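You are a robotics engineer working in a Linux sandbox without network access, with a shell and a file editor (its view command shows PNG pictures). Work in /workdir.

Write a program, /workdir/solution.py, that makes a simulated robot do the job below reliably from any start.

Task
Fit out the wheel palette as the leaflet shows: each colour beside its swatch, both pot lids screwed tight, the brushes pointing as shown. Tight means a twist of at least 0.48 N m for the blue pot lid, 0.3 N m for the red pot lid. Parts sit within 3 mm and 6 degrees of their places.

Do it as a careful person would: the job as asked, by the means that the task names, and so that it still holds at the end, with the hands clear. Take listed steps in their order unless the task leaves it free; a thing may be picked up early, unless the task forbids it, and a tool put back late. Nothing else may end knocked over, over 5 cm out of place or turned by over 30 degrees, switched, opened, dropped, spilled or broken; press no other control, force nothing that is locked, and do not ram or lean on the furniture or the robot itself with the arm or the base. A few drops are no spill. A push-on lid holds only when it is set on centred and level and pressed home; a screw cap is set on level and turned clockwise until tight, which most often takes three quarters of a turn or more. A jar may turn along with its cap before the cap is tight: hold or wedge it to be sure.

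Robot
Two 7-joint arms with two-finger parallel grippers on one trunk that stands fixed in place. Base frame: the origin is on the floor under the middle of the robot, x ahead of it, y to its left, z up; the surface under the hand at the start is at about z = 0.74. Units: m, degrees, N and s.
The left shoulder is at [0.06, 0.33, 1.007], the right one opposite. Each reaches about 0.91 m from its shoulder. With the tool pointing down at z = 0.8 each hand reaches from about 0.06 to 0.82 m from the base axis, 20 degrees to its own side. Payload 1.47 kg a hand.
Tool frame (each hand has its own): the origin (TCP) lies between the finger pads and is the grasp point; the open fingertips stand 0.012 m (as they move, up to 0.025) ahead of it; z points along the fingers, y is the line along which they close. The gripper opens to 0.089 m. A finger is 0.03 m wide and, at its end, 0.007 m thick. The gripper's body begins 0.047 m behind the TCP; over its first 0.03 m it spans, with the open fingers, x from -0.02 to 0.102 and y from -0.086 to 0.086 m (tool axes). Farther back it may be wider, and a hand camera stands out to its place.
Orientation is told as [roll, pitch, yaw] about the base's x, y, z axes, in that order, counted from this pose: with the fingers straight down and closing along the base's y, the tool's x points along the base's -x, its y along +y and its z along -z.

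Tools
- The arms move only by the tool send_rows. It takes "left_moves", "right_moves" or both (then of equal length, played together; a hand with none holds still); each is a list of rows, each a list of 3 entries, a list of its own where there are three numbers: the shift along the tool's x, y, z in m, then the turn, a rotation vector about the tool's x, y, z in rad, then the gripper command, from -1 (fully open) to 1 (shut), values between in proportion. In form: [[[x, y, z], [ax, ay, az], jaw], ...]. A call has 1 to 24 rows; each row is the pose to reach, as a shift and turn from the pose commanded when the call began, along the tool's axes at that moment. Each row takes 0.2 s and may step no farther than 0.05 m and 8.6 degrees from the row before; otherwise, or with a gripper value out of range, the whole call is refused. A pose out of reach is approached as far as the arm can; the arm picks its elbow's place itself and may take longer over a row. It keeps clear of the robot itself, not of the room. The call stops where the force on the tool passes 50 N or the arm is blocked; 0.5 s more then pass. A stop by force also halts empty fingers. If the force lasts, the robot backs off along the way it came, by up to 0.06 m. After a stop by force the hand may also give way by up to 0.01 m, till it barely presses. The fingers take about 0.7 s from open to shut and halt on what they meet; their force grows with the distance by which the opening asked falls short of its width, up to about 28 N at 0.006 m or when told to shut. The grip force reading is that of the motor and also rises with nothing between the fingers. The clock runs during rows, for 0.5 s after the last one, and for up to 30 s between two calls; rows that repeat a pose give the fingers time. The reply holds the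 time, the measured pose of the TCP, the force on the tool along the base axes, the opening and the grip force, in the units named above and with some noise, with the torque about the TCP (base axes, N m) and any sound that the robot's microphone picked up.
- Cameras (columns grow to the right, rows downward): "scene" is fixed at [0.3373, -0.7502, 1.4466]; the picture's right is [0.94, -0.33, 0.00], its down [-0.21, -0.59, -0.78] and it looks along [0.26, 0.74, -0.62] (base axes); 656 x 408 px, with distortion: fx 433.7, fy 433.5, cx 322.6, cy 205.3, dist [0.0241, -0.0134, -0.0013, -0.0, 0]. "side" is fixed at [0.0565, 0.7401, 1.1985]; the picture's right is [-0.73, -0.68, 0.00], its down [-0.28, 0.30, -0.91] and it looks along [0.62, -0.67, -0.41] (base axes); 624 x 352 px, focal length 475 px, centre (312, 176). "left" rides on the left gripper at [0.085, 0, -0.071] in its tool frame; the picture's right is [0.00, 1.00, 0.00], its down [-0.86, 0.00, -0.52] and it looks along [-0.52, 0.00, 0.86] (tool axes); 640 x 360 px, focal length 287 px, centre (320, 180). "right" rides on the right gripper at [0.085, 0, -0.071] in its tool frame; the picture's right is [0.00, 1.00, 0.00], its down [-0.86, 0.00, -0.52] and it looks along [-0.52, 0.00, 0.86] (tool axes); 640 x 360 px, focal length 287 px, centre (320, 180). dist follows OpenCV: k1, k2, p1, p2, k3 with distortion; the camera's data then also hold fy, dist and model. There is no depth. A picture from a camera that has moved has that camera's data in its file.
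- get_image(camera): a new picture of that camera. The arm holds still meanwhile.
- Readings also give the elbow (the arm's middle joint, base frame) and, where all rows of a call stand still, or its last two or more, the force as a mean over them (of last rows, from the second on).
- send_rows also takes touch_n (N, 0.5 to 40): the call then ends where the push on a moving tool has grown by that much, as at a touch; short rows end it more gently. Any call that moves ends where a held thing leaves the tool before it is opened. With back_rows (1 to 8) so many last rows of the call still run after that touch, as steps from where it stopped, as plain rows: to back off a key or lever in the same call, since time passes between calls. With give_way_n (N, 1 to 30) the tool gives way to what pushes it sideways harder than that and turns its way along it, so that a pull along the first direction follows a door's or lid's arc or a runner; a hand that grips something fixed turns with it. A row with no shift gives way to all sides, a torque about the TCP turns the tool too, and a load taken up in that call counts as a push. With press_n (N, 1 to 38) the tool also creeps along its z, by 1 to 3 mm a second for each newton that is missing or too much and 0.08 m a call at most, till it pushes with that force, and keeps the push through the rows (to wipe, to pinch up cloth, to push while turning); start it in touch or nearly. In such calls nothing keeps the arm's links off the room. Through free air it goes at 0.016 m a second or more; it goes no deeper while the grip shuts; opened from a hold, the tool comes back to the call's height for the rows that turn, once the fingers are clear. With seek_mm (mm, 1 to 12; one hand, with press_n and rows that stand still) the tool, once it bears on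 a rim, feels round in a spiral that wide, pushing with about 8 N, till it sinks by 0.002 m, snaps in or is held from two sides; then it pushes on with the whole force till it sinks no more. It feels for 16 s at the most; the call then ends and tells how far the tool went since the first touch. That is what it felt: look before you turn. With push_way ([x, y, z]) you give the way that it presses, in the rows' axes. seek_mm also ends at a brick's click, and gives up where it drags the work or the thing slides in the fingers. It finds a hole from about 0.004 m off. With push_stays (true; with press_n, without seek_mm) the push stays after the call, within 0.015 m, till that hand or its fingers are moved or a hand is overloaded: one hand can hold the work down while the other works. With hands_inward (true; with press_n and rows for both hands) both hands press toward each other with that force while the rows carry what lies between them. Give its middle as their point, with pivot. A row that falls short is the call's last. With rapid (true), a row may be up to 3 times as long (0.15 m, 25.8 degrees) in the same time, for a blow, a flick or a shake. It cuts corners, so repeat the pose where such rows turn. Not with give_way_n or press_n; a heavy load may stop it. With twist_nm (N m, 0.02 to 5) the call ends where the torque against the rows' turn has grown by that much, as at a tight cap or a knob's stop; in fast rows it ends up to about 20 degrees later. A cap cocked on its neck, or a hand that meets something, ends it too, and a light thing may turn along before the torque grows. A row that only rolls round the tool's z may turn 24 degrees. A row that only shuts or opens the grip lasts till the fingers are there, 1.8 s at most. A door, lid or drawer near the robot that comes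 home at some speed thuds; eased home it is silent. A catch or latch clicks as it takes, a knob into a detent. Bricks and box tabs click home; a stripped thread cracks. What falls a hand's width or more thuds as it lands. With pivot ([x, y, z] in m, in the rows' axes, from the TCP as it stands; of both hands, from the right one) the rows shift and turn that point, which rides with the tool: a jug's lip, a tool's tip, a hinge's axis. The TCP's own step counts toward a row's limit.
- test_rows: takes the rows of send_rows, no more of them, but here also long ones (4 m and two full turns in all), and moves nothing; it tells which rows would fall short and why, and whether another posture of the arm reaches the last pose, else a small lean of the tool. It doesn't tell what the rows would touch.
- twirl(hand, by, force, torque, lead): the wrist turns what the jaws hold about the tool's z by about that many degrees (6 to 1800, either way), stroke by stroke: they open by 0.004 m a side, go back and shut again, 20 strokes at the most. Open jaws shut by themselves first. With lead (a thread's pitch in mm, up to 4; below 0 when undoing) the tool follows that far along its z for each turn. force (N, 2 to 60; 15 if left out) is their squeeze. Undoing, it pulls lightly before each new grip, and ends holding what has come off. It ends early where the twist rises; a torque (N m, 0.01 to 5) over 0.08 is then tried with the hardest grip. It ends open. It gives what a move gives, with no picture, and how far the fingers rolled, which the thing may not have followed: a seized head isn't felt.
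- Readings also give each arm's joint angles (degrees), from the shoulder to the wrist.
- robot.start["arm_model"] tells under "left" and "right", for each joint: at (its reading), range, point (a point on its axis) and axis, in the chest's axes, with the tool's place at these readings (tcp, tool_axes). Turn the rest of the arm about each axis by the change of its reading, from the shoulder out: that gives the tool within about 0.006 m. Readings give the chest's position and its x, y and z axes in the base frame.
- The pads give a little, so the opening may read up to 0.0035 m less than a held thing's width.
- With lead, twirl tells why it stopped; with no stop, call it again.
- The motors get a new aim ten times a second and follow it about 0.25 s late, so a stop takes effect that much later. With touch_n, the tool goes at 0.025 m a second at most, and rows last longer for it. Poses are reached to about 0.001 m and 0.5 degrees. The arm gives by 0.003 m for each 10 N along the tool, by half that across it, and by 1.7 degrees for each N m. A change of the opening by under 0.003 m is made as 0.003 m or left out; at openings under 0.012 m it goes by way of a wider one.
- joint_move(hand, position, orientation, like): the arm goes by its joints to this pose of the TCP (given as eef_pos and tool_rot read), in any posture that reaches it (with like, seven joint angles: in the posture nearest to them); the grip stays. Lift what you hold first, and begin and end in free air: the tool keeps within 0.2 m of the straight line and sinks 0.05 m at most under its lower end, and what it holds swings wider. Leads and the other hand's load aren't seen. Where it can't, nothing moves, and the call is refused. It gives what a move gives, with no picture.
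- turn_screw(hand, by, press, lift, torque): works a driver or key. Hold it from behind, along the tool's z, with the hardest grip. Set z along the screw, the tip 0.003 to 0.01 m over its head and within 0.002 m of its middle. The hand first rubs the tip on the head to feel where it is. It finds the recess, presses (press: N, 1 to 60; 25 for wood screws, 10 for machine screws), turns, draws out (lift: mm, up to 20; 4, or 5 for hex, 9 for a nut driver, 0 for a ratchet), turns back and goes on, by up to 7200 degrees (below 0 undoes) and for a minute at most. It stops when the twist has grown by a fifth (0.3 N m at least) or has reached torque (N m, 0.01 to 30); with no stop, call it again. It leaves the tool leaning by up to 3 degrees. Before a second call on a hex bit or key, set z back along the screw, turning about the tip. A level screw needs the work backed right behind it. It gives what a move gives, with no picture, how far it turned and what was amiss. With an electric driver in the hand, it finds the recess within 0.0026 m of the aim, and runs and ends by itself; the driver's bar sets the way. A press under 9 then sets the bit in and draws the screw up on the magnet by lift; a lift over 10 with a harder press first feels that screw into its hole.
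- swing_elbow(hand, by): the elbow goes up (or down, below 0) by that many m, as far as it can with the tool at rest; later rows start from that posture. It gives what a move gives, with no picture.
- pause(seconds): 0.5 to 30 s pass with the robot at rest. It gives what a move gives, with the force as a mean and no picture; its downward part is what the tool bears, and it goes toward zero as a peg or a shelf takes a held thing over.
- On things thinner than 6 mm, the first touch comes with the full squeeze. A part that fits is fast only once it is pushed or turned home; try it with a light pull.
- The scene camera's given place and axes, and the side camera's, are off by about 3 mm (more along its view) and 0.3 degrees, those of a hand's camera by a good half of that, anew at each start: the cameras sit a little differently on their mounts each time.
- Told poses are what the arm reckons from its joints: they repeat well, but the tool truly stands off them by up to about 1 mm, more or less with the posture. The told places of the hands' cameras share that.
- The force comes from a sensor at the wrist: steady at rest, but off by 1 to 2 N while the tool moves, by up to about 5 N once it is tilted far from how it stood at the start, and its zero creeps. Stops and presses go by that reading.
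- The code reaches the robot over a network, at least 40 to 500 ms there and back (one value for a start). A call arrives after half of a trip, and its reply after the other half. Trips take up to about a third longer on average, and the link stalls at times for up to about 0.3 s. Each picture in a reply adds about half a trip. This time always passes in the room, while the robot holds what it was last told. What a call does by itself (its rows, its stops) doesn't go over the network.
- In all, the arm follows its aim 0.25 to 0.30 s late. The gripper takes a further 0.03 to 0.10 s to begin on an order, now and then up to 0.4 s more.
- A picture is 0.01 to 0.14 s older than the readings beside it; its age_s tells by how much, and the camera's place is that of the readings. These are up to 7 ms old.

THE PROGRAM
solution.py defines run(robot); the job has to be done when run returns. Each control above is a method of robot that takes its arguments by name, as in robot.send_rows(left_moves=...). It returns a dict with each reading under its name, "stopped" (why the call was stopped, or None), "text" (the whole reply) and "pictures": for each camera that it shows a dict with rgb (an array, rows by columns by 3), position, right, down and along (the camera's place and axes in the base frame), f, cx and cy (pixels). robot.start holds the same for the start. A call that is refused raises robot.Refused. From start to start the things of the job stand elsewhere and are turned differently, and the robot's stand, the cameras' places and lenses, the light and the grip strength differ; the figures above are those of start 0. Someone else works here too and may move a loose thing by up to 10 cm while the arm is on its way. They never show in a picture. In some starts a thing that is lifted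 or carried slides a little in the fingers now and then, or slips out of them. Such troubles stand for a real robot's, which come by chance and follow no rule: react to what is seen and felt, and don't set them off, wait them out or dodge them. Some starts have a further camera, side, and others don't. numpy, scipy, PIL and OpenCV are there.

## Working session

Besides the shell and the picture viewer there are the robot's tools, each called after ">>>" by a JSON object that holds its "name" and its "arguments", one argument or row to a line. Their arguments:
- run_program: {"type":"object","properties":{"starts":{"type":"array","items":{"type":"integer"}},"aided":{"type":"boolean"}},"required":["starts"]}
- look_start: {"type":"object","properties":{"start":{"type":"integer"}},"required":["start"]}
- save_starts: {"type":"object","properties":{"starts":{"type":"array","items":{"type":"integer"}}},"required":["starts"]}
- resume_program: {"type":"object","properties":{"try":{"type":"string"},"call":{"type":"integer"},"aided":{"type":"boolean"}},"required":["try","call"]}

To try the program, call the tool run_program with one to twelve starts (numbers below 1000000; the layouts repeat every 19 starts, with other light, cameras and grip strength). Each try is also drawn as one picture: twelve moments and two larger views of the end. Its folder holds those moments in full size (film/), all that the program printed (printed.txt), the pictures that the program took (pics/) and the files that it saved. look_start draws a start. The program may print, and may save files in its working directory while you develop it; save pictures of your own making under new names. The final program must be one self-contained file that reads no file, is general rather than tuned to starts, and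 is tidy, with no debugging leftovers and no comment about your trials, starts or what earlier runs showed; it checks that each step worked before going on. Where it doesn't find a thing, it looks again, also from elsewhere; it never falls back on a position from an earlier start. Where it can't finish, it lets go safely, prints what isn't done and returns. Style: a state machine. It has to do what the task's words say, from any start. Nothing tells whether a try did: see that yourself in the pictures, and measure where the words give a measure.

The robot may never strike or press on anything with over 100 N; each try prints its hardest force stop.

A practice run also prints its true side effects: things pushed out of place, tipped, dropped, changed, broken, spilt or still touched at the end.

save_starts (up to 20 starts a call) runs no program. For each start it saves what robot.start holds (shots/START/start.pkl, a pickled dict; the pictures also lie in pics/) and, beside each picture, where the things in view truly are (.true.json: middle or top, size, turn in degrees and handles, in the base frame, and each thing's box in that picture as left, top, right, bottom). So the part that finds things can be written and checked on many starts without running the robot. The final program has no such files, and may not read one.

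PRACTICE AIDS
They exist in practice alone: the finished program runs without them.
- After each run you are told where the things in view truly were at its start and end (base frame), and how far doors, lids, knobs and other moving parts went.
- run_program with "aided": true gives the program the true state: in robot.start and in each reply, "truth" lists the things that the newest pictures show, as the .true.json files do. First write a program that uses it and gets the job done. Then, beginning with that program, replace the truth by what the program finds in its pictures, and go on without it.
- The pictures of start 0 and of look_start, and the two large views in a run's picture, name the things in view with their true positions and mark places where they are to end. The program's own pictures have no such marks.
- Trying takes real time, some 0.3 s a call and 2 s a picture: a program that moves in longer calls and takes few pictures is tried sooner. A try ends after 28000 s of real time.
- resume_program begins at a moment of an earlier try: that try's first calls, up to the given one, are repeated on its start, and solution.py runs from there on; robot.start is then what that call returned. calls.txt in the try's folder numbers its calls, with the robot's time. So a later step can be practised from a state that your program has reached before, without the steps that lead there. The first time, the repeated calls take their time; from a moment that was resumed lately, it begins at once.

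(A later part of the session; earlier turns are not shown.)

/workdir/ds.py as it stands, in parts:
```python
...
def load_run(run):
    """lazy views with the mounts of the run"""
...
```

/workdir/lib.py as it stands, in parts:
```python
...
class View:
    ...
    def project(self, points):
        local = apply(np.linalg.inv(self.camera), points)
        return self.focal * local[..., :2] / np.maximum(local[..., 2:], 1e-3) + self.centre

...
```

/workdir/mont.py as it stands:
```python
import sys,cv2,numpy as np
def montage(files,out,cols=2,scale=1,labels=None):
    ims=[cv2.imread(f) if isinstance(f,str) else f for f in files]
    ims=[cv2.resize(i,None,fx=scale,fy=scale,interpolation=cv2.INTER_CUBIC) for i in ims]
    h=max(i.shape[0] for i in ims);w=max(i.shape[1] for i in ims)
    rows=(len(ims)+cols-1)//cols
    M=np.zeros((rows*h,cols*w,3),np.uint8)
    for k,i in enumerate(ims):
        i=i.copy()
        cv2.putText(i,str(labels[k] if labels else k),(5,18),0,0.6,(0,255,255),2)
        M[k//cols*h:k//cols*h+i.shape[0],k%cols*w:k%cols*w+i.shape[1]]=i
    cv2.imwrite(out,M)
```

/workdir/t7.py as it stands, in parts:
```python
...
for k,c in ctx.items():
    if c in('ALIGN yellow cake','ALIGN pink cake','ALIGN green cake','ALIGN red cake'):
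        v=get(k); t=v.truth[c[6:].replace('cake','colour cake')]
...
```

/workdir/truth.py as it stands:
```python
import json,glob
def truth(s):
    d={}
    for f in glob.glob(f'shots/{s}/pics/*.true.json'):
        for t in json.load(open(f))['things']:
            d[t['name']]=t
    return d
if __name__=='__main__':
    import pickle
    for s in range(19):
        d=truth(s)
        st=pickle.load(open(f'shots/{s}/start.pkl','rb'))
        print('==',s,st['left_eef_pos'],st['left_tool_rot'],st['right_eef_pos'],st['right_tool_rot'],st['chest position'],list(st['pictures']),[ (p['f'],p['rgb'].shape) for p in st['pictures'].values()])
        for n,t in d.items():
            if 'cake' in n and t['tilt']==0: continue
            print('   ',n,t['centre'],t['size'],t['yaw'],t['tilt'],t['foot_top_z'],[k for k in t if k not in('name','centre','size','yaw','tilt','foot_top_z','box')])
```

```bash
cd /workdir && cat src/d_arm.py src/z_dbg.py build.py ed.py ds.py
```

```text
# ---------------------------------------------------------------------------- arms

FULL_OPENING = 0.0888
UPPER_ARM, FOREARM, FOREARM_KINK = 0.2977, 0.3512, 12.75
WRIST_OFFSET, HAND_LENGTH = 0.076, 0.247
SHOULDER = (0.06, 0.33, 1.007)
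WORK_REACH = 0.632
ROWS_PER_CALL = 20


def fingertip(opening):
    """How far the fingertips stand ahead of the TCP at this opening."""
    return np.sqrt(0.055 ** 2 - (opening / 2 - 0.0089) ** 2) - 0.03


class Arm:
    """One arm with its gripper and camera. `aim` follows the pose that the robot was told."""

    def __init__(self, robot, side):
        self.robot, self.side = robot, side
        self.sign = 1 if side == "left" else -1
        self.shoulder = np.multiply(SHOULDER, (1, self.sign, 1))
        self.reply = robot.start
        self.aim = self.pose
        self.opening = FULL_OPENING
        self.lens = Lens()

    def reading(self, name):
        return np.array(self.reply[f"{self.side}_{name}"], float)

    @property
    def pose(self):
        rotation = Rotation.from_euler("xyz", self.reading("tool_rot"), degrees=True)
        return shift(*self.reading("eef_pos")) @ turn(rotation.as_rotvec(degrees=True)) @ TOOL_DOWN

    @property
    def width(self):
        return float(self.reading("width"))

    def load(self, point):
        """The force on the tool and its torque about this point."""
        force = self.reading("ft_force")
        return np.array([force, self.reading("moment") + np.cross(self.reading("eef_pos") - point, force)])

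    def _wrist(self, position, axis):
        """The arm's stretch, the wrist's bend and the two tool directions that roll counts from."""
        line = position - HAND_LENGTH * axis - self.shoulder
        wrist = line - WRIST_OFFSET * unit(line - dot(line, axis)[..., None] * axis)
        stretch = np.linalg.norm(wrist, axis=-1)
        cosine = (stretch ** 2 + FOREARM ** 2 - UPPER_ARM ** 2) / (2 * stretch * FOREARM)
        dip = np.arccos(np.clip(cosine, -1, 1)) - np.arcsin(wrist[..., 2] / stretch)
        dip = (dip + np.radians(FOREARM_KINK))[..., None]
        outward = unit(line * (1, 1, 0))
        forearm = outward * np.cos(dip) - UP * np.sin(dip)
        ahead = unit(forearm - dot(forearm, axis)[..., None] * axis)
        bend = angle_between(forearm, axis) * np.sign(dot(ahead, outward))
        return stretch, bend, ahead, self.sign * np.cross(ahead, axis)

    def posture(self, poses):
        """Stretch, wrist bend and roll; the last joint stops near rolls of 0 and 360."""
        stretch, bend, ahead, aside = self._wrist(poses[..., :3, 3], poses[..., :3, 2])
        facing = -poses[..., :3, 0]
        return stretch, bend, np.degrees(np.arctan2(dot(facing, aside), dot(facing, ahead))) % 360

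    def compose(self, position, roll, axis=-UP):
        """The tool pose with this TCP, roll and finger direction."""
        position = np.asarray(position, float)
        _, _, ahead, aside = self._wrist(position, axis)
        across = -np.cos(np.radians(roll)) * ahead - np.sin(np.radians(roll)) * aside
        pose = shift(*position)
        pose[:3, :3] = np.column_stack([across, np.cross(axis, across), axis])
        return pose

    def strain(self, poses):
        """How awkward these poses are for the arm; infinite where it can't take them."""
        stretch, bend, roll = self.posture(poses)
        spare = np.minimum(roll, 360 - roll) * np.sin(np.radians(bend))
        cost = (np.maximum(stretch - 0.605, 0) / 0.02) ** 2
        cost = cost + (np.maximum(30 - spare, 0) / 15) ** 2 + (np.maximum(30 - bend, 0) / 12) ** 2
        return np.where((stretch < WORK_REACH) & (bend > 14) & (spare > 11), cost, np.inf)

    def path(self, goal, stride=0.045):
        """Poses along the straight line to the goal; the roll goes the way that the wrist allows."""
        start = self.aim
        felt = self.reading("joint angles")[6] + 180
        first = felt + (self.posture(start)[2] - felt + 180) % 360 - 180
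        last = self.posture(goal)[2]
        if abs((last - first + 180) % 360 - 180) < 10:
            last = first + (last - first + 180) % 360 - 180

        def poses(count):
            return [self.compose((1 - k) * start[:3, 3] + k * goal[:3, 3], (1 - k) * first + k * last,
                                 unit((1 - k) * start[:3, 2] + k * goal[:3, 2]))
                    for k in np.linspace(0, 1, count + 1)]

        trial = poses(12)
        steps = np.linalg.norm([difference(a, b) for a, b in zip(trial, trial[1:])], axis=2)
        return poses(max(1, int(np.ceil(12 * np.max(steps / (stride, 7.8))))))[1:]

    def follow(self, poses, **options):
        """Play these poses as rows. Tells whether the last one was reached without a stop."""
        jaw = float(np.clip(1 - 2 * self.opening / FULL_OPENING, -1, 1))
        for first in range(0, len(poses), ROWS_PER_CALL):
            batch = poses[first:first + ROWS_PER_CALL]
            steps = [difference(self.aim, pose) for pose in batch]
            rows = [[move.tolist(), np.radians(spin).tolist(), jaw] for move, spin in steps]
            try:
                self.reply = self.robot.send_rows(**{f"{self.side}_moves": rows}, **options)
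            except self.robot.Refused:
                note('REFUSED')  # dbg
                self.aim = self.pose
                return False
            trace(self, batch, options)  # dbg
            miss, twist = np.linalg.norm(difference(batch[-1], self.pose), axis=1)
            if "on the row" in (self.reply["stopped"] or ""):
                line = unit((batch[-1] - self.aim)[:3, 3])
                self.aim = shift(*line * dot((self.pose - self.aim)[:3, 3], line)) @ self.aim
                return False
            if self.reply["stopped"] or miss > 0.005 or twist > 3:
                self.aim = self.pose
                return False
            self.aim = batch[-1]
        return True

    def move(self, goal, stride=0.045, **options):
        return self.follow(self.path(goal, stride), **options)

    def settle_at(self, goal, **options):
        """Move through free air and come to rest; the reading then corrects the drift of `aim`."""
        for _ in range(3):
            self.follow(self.path(goal) + [goal, goal], **options)
            if self.reply["stopped"]:
                return False
            move, spin = difference(goal, self.pose)
            if np.linalg.norm(move) < 0.002 and np.linalg.norm(spin) < 1.5:
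                self.aim = goal @ shift(*0.4 * move) @ turn(0.4 * spin)
                return True
            self.aim = self.pose
        return False

    def set_opening(self, opening):
        self.opening = min(opening, FULL_OPENING)
        self.follow([self.aim])

    def look(self):
        reply = self.robot.get_image(camera=self.side)
        picture = reply["pictures"][self.side]
        record(self, picture, reply)  # dbg
        return View(picture, self.lens, self.pose, self.width)

    def viewpoint(self, point, roll, height):
        """A pose from which the camera looks down on the point, or the nearest one in reach."""
        position = np.array([point[0], point[1], height])
        position += (0.06 - 0.3 * (height - point[2])) * -self.compose(position, roll)[:3, 0]
        while self.posture(self.compose(position, roll))[0] > WORK_REACH - 0.01:
            position -= 0.005 * unit((position - self.shoulder) * (1, 1, 0))
        return self.compose(position, roll)


import pickle as _pickle
_LOG = open('trace.txt', 'w')
_REC = []


def trace(arm, batch, options):
    r = arm.reply
    s = arm.side
    miss, tw = difference(batch[-1], arm.pose)
    st, bend, roll = arm.posture(arm.pose)
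    j = r[s + '_joint angles']
    extra = {k: v for k, v in r.items() if not (k.startswith(('left', 'right', 'chest', 'stopped')) or k in ('text', 'time_s', 'pictures', 'truth'))}
    print(f"  {r['time_s']:7.1f} {s[0]} n{len(batch)} {r[s+'_eef_pos']} {r[s+'_tool_rot']} miss {np.round((arm.pose-batch[-1])[:3,3]*1e3,1)} {np.linalg.norm(tw):.1f} F{r[s+'_ft_force']} M{r[s+'_moment']} w{r[s+'_width']} {r[s+'_finger_force']} st{st:.3f} j6 {j[5]}/{bend:.0f} j7 {j[6]}/{roll-180:.0f} j5 {j[4]}",
          options or '', (r['stopped'] or '')[:150], extra or '', file=_LOG, flush=True)


def record(arm, picture, reply):
    T = reply.get('truth') or []
    _TRUTH.clear()
    _TRUTH.update({t['name']: t for t in (T['things'] if isinstance(T, dict) else T)})
    _REC.append(dict(side=arm.side, pose=arm.pose, width=arm.width, truth=dict(_TRUTH), mount=arm.lens.mount.copy(), cam={k: v for k, v in picture.items() if k != 'rgb'}))
    print('  picture', len(_REC) - 1, arm.side, file=_LOG, flush=True)
    _pickle.dump(_REC, open('views.pkl', 'wb'))


def note(*a):
    print(*a, file=_LOG, flush=True)


_TRUTH = {}
_NAME = {'tape roll': 'masking tape roll', 'blue pot': 'blue water pot', 'red pot': 'red water pot'}


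def prepare(job):
    pass


def check_truth(job, tag, pose=None):
    part = job.part
    pose = part.pose if pose is None else pose
    t = _TRUTH.get(_NAME.get(part.name, part.name.replace('cake', 'colour cake')))
    if t and pose is not None:
        note('   TRUTH', np.round((apply(pose, part.shape.middle) - t['centre']) * 1e3, 1), 't', round(tilt_of(part.shape, pose)), t['tilt'], *(('yaw', round(bearing(pose[:3, 0]) % 90, 1), round(t['yaw'] % 90, 1)) if part.shape.foot else ()))
import sys,glob,re
final='--final' in sys.argv
extra=[a for a in sys.argv[1:] if not a.startswith('--')]
files=sorted(glob.glob('/workdir/src/[a-y]_*.py'))
txt=''.join(open(f).read() for f in files)
if final:
    txt=''.join(l for l in txt.splitlines(True) if not l.rstrip().endswith('# dbg'))
else:
    open('/workdir/lib.py','w').write(txt+'\n\ndef trace(*a): pass\ndef record(*a): pass\ndef check_truth(*a): pass\ndef note(*a):\n    if VERBOSE: print(*a)\nVERBOSE=[]\n')
    txt+=open('/workdir/src/z_dbg.py').read()
for e in extra: txt+='\n'+open(e).read()
if '--lib' not in sys.argv: open('/workdir/solution.py','w').write(txt.rstrip()+'\n')
compile(txt,'s','exec'); print(len(txt.splitlines()),'lines')
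def sub(path, old, new, count=1):
    s=open(path).read()
    assert s.count(old)>=1, (path, old)
    assert count!=1 or s.count(old)==1, (path, old, s.count(old))
    open(path,'w').write(s.replace(old,new))
def between(path, start, end, new):
    s=open(path).read()
    a=s.index(start); b=s.index(end,a) if end else len(s)
    open(path,'w').write(s[:a]+new+s[b:])
A,B,C,D,P,F=['/workdir/src/'+n for n in ('a_base.py','b_kit.py','c_vision.py','d_arm.py','e_plan.py','f_job.py')]
import pickle,glob,cv2,numpy as np
from lib import *
from truth import truth
np.set_printoptions(precision=4,suppress=True,linewidth=200)
RUNS={int(r.split('start')[1]):r for r in glob.glob('runs/01[01]_start*')}
def views_of(run,idx=None,lenses=None):
    rec=pickle.load(open(run+'/views.pkl','rb'))
    f=sorted([x for x in glob.glob(run+'/pics/*.png') if '/000_' not in x],key=lambda x:int(x.split('/')[-1].split('_')[0]))
    lenses=lenses or {'left':Lens(),'right':Lens()}
    out=[]
    for k in (range(len(rec)) if idx is None else idx):
        r=rec[k]; p=dict(r['cam'],rgb=cv2.imread(f[k])[:,:,::-1].copy())
        v=View(p,lenses[r['side']],r['pose'],r['width']); v.k=k; v.side=r['side']; out.append(v)
    return out
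def bgr(im,g=150): return np.clip(im[...,::-1]*g,0,255).astype(np.uint8).copy()
def yaw(p): return np.degrees(np.arctan2(p[1,0],p[0,0]))
def overlay(v,shape,pose,relief,size=110,zoom=3,g=170):
    c=v.project(apply(pose,shape.middle))
    im=cv2.getRectSubPix(bgr(v.image,g),(size,size),tuple(map(float,c))); im=cv2.resize(im,None,fx=zoom,fy=zoom,interpolation=cv2.INTER_CUBIC)
    e=v.outline(shape.edges,pose,relief,shape.contains)
    for q in v.project(apply(pose,e[:,:3])):
        q=(q-c+(size-1)/2+0.5)*zoom-0.5; cv2.circle(im,tuple(np.round(q*8).astype(int)),8,(0,255,0),-1,cv2.LINE_AA,3)
    return im
def setup(s):
    pal,mat,ls=pickle.load(open(f'v/cal{s}.pkl','rb'))
    V=views_of(RUNS[s],lenses=dict(left=ls[0],right=ls[1])); W=World(); W.palette=pal; W.mat=mat
    return V,W,truth(s),{p.name:p for p in W.parts}
import re
def load_run(run):
    """lazy views with the mounts of the run"""
    rec=pickle.load(open(run+'/views.pkl','rb'))
    f=sorted([x for x in glob.glob(run+'/pics/*.png') if '/000_' not in x],key=lambda x:int(x.split('/')[-1].split('_')[0]))
    lenses={'left':Lens(),'right':Lens()}
    for r in rec: lenses[r['side']].mount=r['mount']
    def get(k):
        r=rec[k]; p=dict(r['cam'],rgb=cv2.imread(f[k])[:,:,::-1].copy())
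        v=View(p,lenses[r['side']],r['pose'],r['width']); v.k=k; v.side=r['side']; v.truth=r.get('truth'); v.file=f[k]; v.width=r['width']; return v
    for side in lenses:
        get([k for k,r in enumerate(rec) if r['side']==side][0])
    ctx={}; st=''
    for l in open(run+'/trace.txt'):
        if l[:1].isupper(): st=l.strip()
        m=re.match(r'\s+picture (\d+)',l)
        if m: ctx[int(m.group(1))]=st
    return get,ctx,lenses
```

```bash
cd /workdir && ls runs | tr '\n' ' '; python an.py 015 | cut -c1-200 | head -70; cat pics.py; cat an.py
```

```text
002_start0 003_start0 004_start0 005_start0 006_start0 009_start0 010_start2 010_start8 011_start0 011_start11 011_start12 011_start13 011_start16 011_start17 011_start20 011_start23 011_start28 011_start44 012_start0 012_start3 013_start11 013_start16 013_start3 013_start8 014_start0 014_start7 015_start12 015_start13 015_start17 015_start18 015_start2 015_start20 015_start23 015_start28 015_start44 015_start5 015_start2 grip 29  | orange:P via8.9 a 0.4 P a 0.2 | pink:P a -1.6 | blue pot:P a 7.9 7.8 7.0 8.0 8.0 a 7.2 7.4 7.6 8.1 8.0 ASIDE a -0.5 P a 8.5 8.2 7.7 8.7 8.7 a 0.4 | blue lid:P a 0.2 R T532:0.64 |
015_start5 grip 28  | green:P a 3.6 4.5 -0.3 | grey:P SEARCH P a 3.8 -0.0 | brown:P via9.3 a -0.3 P a -0.0 | blue pot:P a 7.7 7.9 7.7 7.6 7.8 a 0.2 | red pot:P a 7.9 7.9 8.0 7.9 7.9 a 7.5 7.8 -0.3 | b
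015_start12 grip 29  | yellow:P via0.8 a -0.4 P a -0.2 | orange:P via0.0 a 0.1 P a 0.2 | red:P via13.7 a -0.1 P a 0.2 | pink:P c8.8 a 2.7 3.5 -0.3 | teal:P a 3.5 3.8 3.6 4.3 4.1 a -0.4 | blue pot:P a 
015_start13 grip 28  | insp:found blue pot None | red pot:P a 8.0 -0.3 | blue lid:P a 5.9 5.8 5.9 1.8 1.7 a 9.6 ASIDE a 42.7 a 42.6 a 42.6 ASIDE a 42.7 a 42.6 ASIDE a 42.5 a 42.6 ASIDE a 42.7 ASIDE | 
015_start17 grip 28  | orange:P c6.6 a -0.4 | red:P c6.5 a 3.4 3.5 2.8 -1.7 | brown:P a 3.5 -0.2 | blue pot:P a 8.1 0.0 | blue lid:P a 6.3 a 6.6 ASIDE P SEARCH P a -0.3 R T537:0.61 | red lid:P a 0.2 R
015_start18 grip 29  | orange:P c6.7 a 3.8 3.4 -0.0 | red:P a 2.7 2.6 -1.4 | pink:P a 4.6 0.4 | purple:P a 3.9 0.2 | green:P a 4.4 0.8 | blue:P a 4.4 0.2 | teal:P a 4.1 0.0 | black:P c6.6 a 0.6 | grey
015_start20 grip 28  | orange:P via7.9 a 0.2 P a -0.1 | brown:P a 4.1 4.5 4.0 4.9 0.2 | beige:P a 3.5 4.2 3.5 -0.1 | blue pot:P a 8.3 8.0 0.2 | red pot:P a 8.1 7.7 8.0 7.9 7.5 a 0.1 | blue lid:P a -0.
015_start23 grip 28  | orange:P a 4.0 -0.1 | red:P via0.8 a -0.1 P LOST SEARCH P SEARCH P SEARCH P SEARCH P SEARCH P SEARCH P SEARCH P SEARCH P SEARCH P SEARCH P SEARCH | green:P a 3.5 -0.9 | teal:P a
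015_start28 grip 28  | yellow:P via8.6 a 1.2 P a 4.1 0.0 | red:P via8.0 a 1.0 P a 0.1 | green:P a 4.0 4.2 0.1 | blue pot:P a 7.6 -0.4 | blue lid:P a 0.5 R T533:0.6 | red lid:P a 0.1 R T537:0.46 | blac
015_start44 grip 28  | grey:P a 3.9 4.5 0.1 | blue pot:P a 8.2 7.9 0.3 | blue lid:P a -0.4 R T534:0.66 | red lid:P a 4.2 0.1 R T538:0.44 | black brush:P a 0.4 I || The palette is fitted out.
"""python pics.py run 'regex' [first] [count] [cols] [scale]: montage of the program's pictures by state"""
from ds import *
import sys
from mont import montage
run,pat=sys.argv[1:3]; first,count,cols,scale=(sys.argv[3:]+['0','4','2','1'][len(sys.argv)-3:])
get,ctx,L=load_run(run)
ks=[k for k,c in ctx.items() if re.search(pat,c)][int(first):][:int(count)]
montage([get(k).file for k in ks],'v/m.png',cols=int(cols),scale=float(scale),labels=[f'{k} {ctx[k]}' for k in ks])
"""Short report of what was unusual in runs."""
import sys,re,glob,collections
def report(run):
    L=[l.rstrip() for l in open(run+'/trace.txt')]
    st=collections.OrderedDict(); part=None; cur=None; out=[]
    for l in L:
        if l[:1].isupper():
            s,_,part=l.partition(' '); cur=s
            if s in('SEARCH','SET_ASIDE','LOST','FIND_PALETTE','INSPECT','PLAN','REACH_LID','ALIGN'): st.setdefault(part,[]).append({'SEARCH':'SEARCH','SET_ASIDE':'ASIDE','LOST':'LOST','FIND_PALETTE':'FINDPAL','INSPECT':'I','PLAN':'P','REACH_LID':'R','ALIGN':'a'}[s])
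        m=re.match(r'\s+gap (\S+)',l)
        if m: st.setdefault(part,[]).append(m.group(1))
        m=re.match(r'\s+plan (\w)\w+ (\d) (\S+)',l)
        if m and (m.group(2)=='0' or float(m.group(3))>6): st[part].append(f"{'via' if m.group(2)=='0' else 'c'}{m.group(3)}")
        m=re.match(r'\s+stroke (\S+) (\S+)',l)
        if m and float(m.group(2))>0: st[part].append(f'T{m.group(1)}:{m.group(2)}')
        if cur=='INSPECT' and l.strip().startswith('found'): out.append('insp:'+re.sub(r'array|np\.\w+|[ ()\[\]]+',' ',l).strip())
    for p,ev in st.items():
        if p and not(len(ev)==3 and ev[:2]==['P','a'] and abs(float(ev[2]))<1.6): out.append(p.replace(' cake','')+':'+' '.join(ev))
    F=[float(x) for l in L for x in re.findall(r' w0\.04[67]\d* (\S+)',l)]
    nf=[l.split('found ')[1].replace(' None','') for l in L[:next((i for i,l in enumerate(L) if l.startswith('CHOOSE')),0)] if 'found' in l and 'None' in l]
    pr=open(run+'/printed.txt').read().strip()[-150:]
    print(run.split('/')[-1],f'grip {max(F or [0]):.0f}',('unseen '+','.join(nf)) if nf else '','|',' | '.join(out),'||',pr)
for a in sys.argv[1:]:
    for r in sorted(glob.glob(f'runs/{a}*'),key=lambda r:int(r.split('start')[1].split('_')[0])): report(r)
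```

```bash
cd /workdir && export OMP_NUM_THREADS=1 OPENBLAS_NUM_THREADS=1; python an.py 015 | cut -c1-900; python pics.py runs/015_start23 'SEARCH red cake' 0 2 2 1.5; python t14.py 015
```

```text
015_start2 grip 29  | orange:P via8.9 a 0.4 P a 0.2 | pink:P a -1.6 | blue pot:P a 7.9 7.8 7.0 8.0 8.0 a 7.2 7.4 7.6 8.1 8.0 ASIDE a -0.5 P a 8.5 8.2 7.7 8.7 8.7 a 0.4 | blue lid:P a 0.2 R T532:0.64 | red lid:P a -0.1 R T538:0.43 | red brush:P a 0.2 I || The palette is fitted out.
015_start5 grip 28  | green:P a 3.6 4.5 -0.3 | grey:P SEARCH P a 3.8 -0.0 | brown:P via9.3 a -0.3 P a -0.0 | blue pot:P a 7.7 7.9 7.7 7.6 7.8 a 0.2 | red pot:P a 7.9 7.9 8.0 7.9 7.9 a 7.5 7.8 -0.3 | blue lid:P a 0.3 R T534:0.64 | red lid:P a 0.1 R T538:0.46 | red brush:P a 0.6 I || The palette is fitted out.
015_start12 grip 29  | yellow:P via0.8 a -0.4 P a -0.2 | orange:P via0.0 a 0.1 P a 0.2 | red:P via13.7 a -0.1 P a 0.2 | pink:P c8.8 a 2.7 3.5 -0.3 | teal:P a 3.5 3.8 3.6 4.3 4.1 a -0.4 | blue pot:P a 8.0 0.0 | blue lid:P a 0.1 R T532:0.6 | red lid:P a -0.4 R T535:0.44 | black brush:P a 0.1 I || The palette is fitted out.
015_start13 grip 28  | insp:found blue pot None | red pot:P a 8.0 -0.3 | blue lid:P a 5.9 5.8 5.9 1.8 1.7 a 9.6 ASIDE a 42.7 a 42.6 a 42.6 ASIDE a 42.7 a 42.6 ASIDE a 42.5 a 42.6 ASIDE a 42.7 ASIDE | red lid:P a 4.3 4.3 4.2 4.2 4.0 a 4.0 0.4 R T535:0.42 | red brush:P a 0.4 I || Not done: blue lid
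015_start17 grip 28  | orange:P c6.6 a -0.4 | red:P c6.5 a 3.4 3.5 2.8 -1.7 | brown:P a 3.5 -0.2 | blue pot:P a 8.1 0.0 | blue lid:P a 6.3 a 6.6 ASIDE P SEARCH P a -0.3 R T537:0.61 | red lid:P a 0.2 R T536:0.44 | black brush:P a -0.1 I || The palette is fitted out.
015_start18 grip 29  | orange:P c6.7 a 3.8 3.4 -0.0 | red:P a 2.7 2.6 -1.4 | pink:P a 4.6 0.4 | purple:P a 3.9 0.2 | green:P a 4.4 0.8 | blue:P a 4.4 0.2 | teal:P a 4.1 0.0 | black:P c6.6 a 0.6 | grey:P a 4.4 -0.0 | beige:P a 3.6 5.1 4.1 0.0 | blue pot:P a 8.0 7.9 7.8 7.9 8.0 a 0.3 | blue lid:P a -0.1 R T533:0.64 | red lid:P a 4.1 -0.1 R T535:0.45 | black brush:P a 1.2 I || The palette is fitted out.
015_start20 grip 28  | orange:P via7.9 a 0.2 P a -0.1 | brown:P a 4.1 4.5 4.0 4.9 0.2 | beige:P a 3.5 4.2 3.5 -0.1 | blue pot:P a 8.3 8.0 0.2 | red pot:P a 8.1 7.7 8.0 7.9 7.5 a 0.1 | blue lid:P a -0.2 R T533:0.61 | red lid:P a 0.1 R T536:0.46 | red brush:P a 1.6 | black brush:P a 1.4 I || The palette is fitted out.
015_start23 grip 28  | orange:P a 4.0 -0.1 | red:P via0.8 a -0.1 P LOST SEARCH P SEARCH P SEARCH P SEARCH P SEARCH P SEARCH P SEARCH P SEARCH P SEARCH P SEARCH P SEARCH | green:P a 3.5 -0.9 | teal:P a 3.9 0.2 | black:P a 4.9 1.4 | blue pot:P a 8.0 8.1 8.0 7.9 8.5 a 7.8 7.9 0.3 | red pot:P a 8.1 -0.2 | blue lid:P a 0.0 R T535:0.64 | red lid:P a -0.0 R T534:0.43 | black brush:P a 1.5 I || Not done: red cake
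015_start28 grip 28  | yellow:P via8.6 a 1.2 P a 4.1 0.0 | red:P via8.0 a 1.0 P a 0.1 | green:P a 4.0 4.2 0.1 | blue pot:P a 7.6 -0.4 | blue lid:P a 0.5 R T533:0.6 | red lid:P a 0.1 R T537:0.46 | black brush:P a -0.3 I || The palette is fitted out.
015_start44 grip 28  | grey:P a 3.9 4.5 0.1 | blue pot:P a 8.2 7.9 0.3 | blue lid:P a -0.4 R T534:0.66 | red lid:P a 4.2 0.1 R T538:0.44 | black brush:P a 0.4 I || The palette is fitted out.
runs/015_start12
   red brush q0.71 uvz [-1.   0.4  1. ] ang 0.3
   black brush q0.73 uvz [ 0.3 -0.2  0.8] ang 0.3
   {'[0.0, 1.0]': (307, 0.78), '[0.0, 0.0]': (98, 0.5)}
runs/015_start13
   red brush q0.72 uvz [-0.5  0.2  1. ] ang 0.1
   black brush q0.73 uvz [ 0.5 -0.   0.9] ang 0.1
   {'[0.0, 1.0]': (292, 0.8), '[0.0, 0.0]': (95, 0.32)}
runs/015_start17
   red brush q0.72 uvz [-0.3  0.2  0.1] ang 0.3
   black brush q0.76 uvz [ 0.7 -0.1 -0.1] ang 0.2
   {'[0.0, 1.0]': (277, 0.53), '[0.0, 0.0]': (92, 0.24)}
runs/015_start18
   red brush q0.70 uvz [-1.1 -0.9  0.6] ang 0.3
   black brush q0.68 uvz [-1.  -0.6  0.3] ang 0.7
   {'[0.0, 1.0]': (279, 0.68), '[0.0, 0.0]': (97, 0.83)}
runs/015_start2
   red brush q0.71 uvz [-1.  -0.3  1.2] ang 0.2
   black brush q0.73 uvz [ 0.2 -0.   0.9] ang 0.1
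   {'[0.0, 1.0]': (313, 0.67), '[0.0, 0.0]': (96, 0.53)}
runs/015_start20
   red brush q0.74 uvz [-0.7  0.1 -0.4] ang 0.2
   black brush q0.76 uvz [ 0.3  0.1 -0.7] ang 0.2
   {'[0.0, 1.0]': (264, 0.56), '[0.0, 0.0]': (93, 0.32)}
runs/015_start23
   red brush q0.74 uvz [-0.7  0.6  0.7] ang 0.2
   black brush q0.75 uvz [-0.3 -0.   0.6] ang 0.2
   {'[0.0, 1.0]': (316, 0.84), '[0.0, 0.0]': (96, 0.73)}
runs/015_start28
   red brush q0.74 uvz [-1.   0.6  0.6] ang 0.2
   black brush q0.76 uvz [0.2 0.2 0. ] ang 0.4
   {'[0.0, 1.0]': (286, 0.63), '[0.0, 0.0]': (92, 0.25)}
runs/015_start44
   red brush q0.69 uvz [-0.7  0.   0.3] ang 0.2
   black brush q0.67 uvz [-0.5  0.1 -0. ] ang 0.6
   {'[0.0, 1.0]': (229, 0.59), '[0.0, 0.0]': (107, 0.73)}
runs/015_start5
   red brush q0.68 uvz [-1.  -0.   0.9] ang 0.3
   black brush q0.69 uvz [0.3 0.  0.7] ang 0.6
   {'[0.0, 1.0]': (260, 0.67), '[0.0, 0.0]': (96, 0.5)}
```

View /workdir/v/m.png

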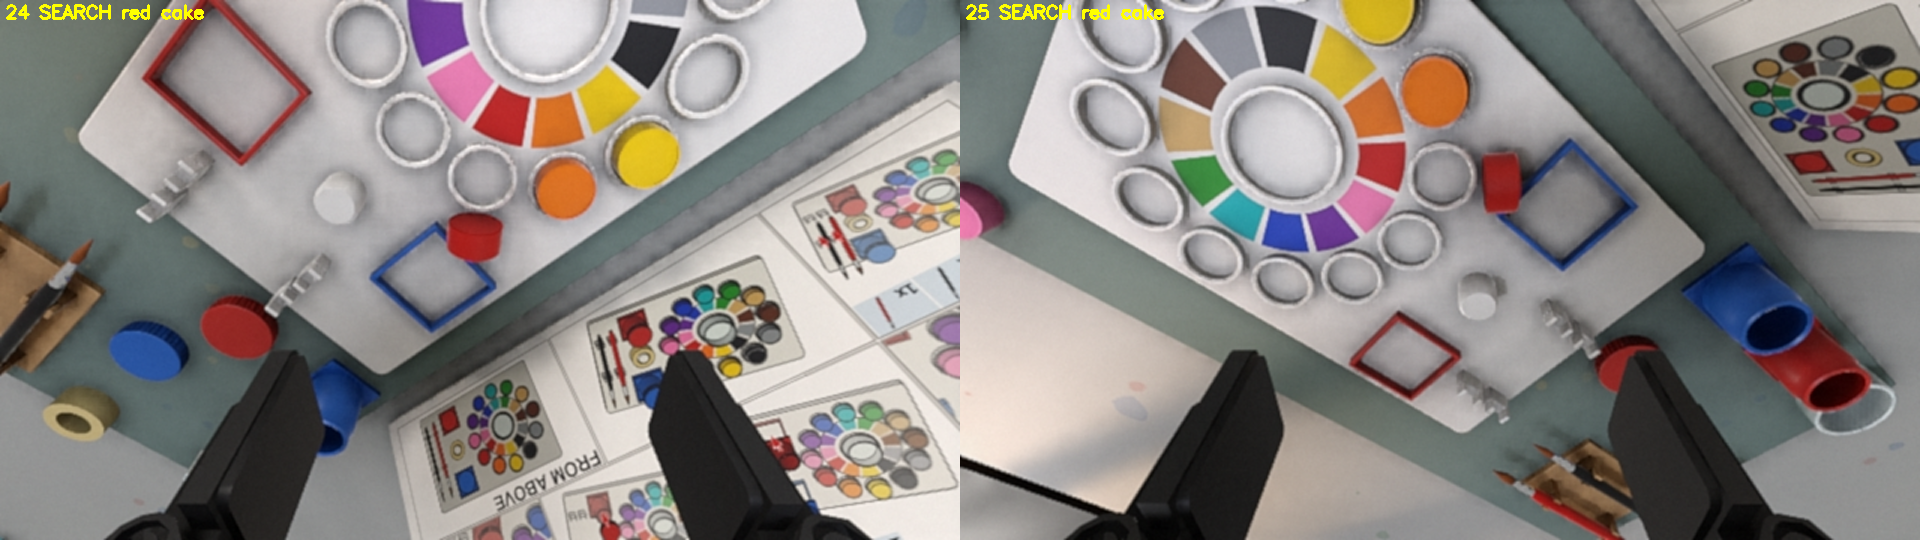

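```bash
cd /workdir && export OMP_NUM_THREADS=1 OPENBLAS_NUM_THREADS=1; cat > t25.py <<'E'
from ds import *
import sys
get,ctx,L=load_run('runs/015_start23')
ims=[]
for k,c in ctx.items():
    if c.startswith('SEARCH red cake') and k<28 or c.startswith(('CHECK yellow','CHECK orange','ALIGN red cake','APPROACH red cake','APPROACH pink','CHECK grey')):
        v=get(k); n=c.split(' ',1)[1].replace('cake','colour cake'); t=v.truth.get(n)
        if not t: continue
        p=v.project(np.array(t['centre'])); s=80
        im=cv2.getRectSubPix(cv2.imread(v.file),(s,s),tuple(map(float,p))); im=cv2.resize(im,None,fx=4,fy=4,interpolation=cv2.INTER_CUBIC)
        cv2.putText(im,f"{k} {c} {t['tilt']}",(2,14),0,0.45,(0,255,255),1); ims.append(im)
        print(k,c,t)
while len(ims)%5: ims.append(ims[0]*0)
cv2.imwrite('v/m.png',np.vstack([np.hstack(ims[i:i+5]) for i in range(0,len(ims),5)]))
E
python t25.py | cut -c1-330
```

```text
17 CHECK yellow cake {'name': 'yellow colour cake', 'centre': [0.707, -0.142, 0.77], 'size': [0.03, 0.03, 0.016], 'yaw': -80.0, 'tilt': 0, 'foot_top_z': [0.762, 0.778]}
20 CHECK orange cake {'name': 'orange colour cake', 'centre': [0.695, -0.183, 0.77], 'size': [0.03, 0.03, 0.016], 'yaw': 11.0, 'tilt': 0, 'foot_top_z': [0.762, 0.778]}
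21 APPROACH red cake {'name': 'red colour cake', 'centre': [0.685, 0.204, 0.753], 'size': [0.03, 0.03, 0.016], 'yaw': 136.0, 'tilt': 24, 'foot_top_z': [0.737, 0.769]}
22 ALIGN red cake {'name': 'red colour cake', 'centre': [0.655, 0.1, 0.811], 'size': [0.03, 0.03, 0.016], 'yaw': 98.0, 'tilt': 1, 'foot_top_z': [0.803, 0.82]}
23 APPROACH red cake {'name': 'red colour cake', 'centre': [0.654, 0.098, 0.756], 'size': [0.03, 0.03, 0.016], 'yaw': 97.0, 'tilt': 0, 'foot_top_z': [0.748, 0.764]}
24 SEARCH red cake {'name': 'red colour cake', 'centre': [0.684, -0.236, 0.777], 'size': [0.03, 0.03, 0.016], 'yaw': 45.0, 'tilt': 90, 'foot_top_z': [0.756, 0.798]}
25 SEARCH red cake {'name': 'red colour cake', 'centre': [0.684, -0.236, 0.777], 'size': [0.03, 0.03, 0.016], 'yaw': 45.0, 'tilt': 90, 'foot_top_z': [0.756, 0.798]}
26 SEARCH red cake {'name': 'red colour cake', 'centre': [0.684, -0.236, 0.777], 'size': [0.03, 0.03, 0.016], 'yaw': 45.0, 'tilt': 90, 'foot_top_z': [0.756, 0.798]}
27 SEARCH red cake {'name': 'red colour cake', 'centre': [0.684, -0.236, 0.777], 'size': [0.03, 0.03, 0.016], 'yaw': 45.0, 'tilt': 90, 'foot_top_z': [0.756, 0.798]}
34 APPROACH pink cake {'name': 'pink colour cake', 'centre': [0.468, -0.019, 0.756], 'size': [0.03, 0.03, 0.016], 'yaw': 24.0, 'tilt': 0, 'foot_top_z': [0.748, 0.764]}
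66 CHECK grey cake {'name': 'grey colour cake', 'centre': [0.665, -0.07, 0.77], 'size': [0.03, 0.03, 0.016], 'yaw': 16.0, 'tilt': 0, 'foot_top_z': [0.762, 0.778]}
```

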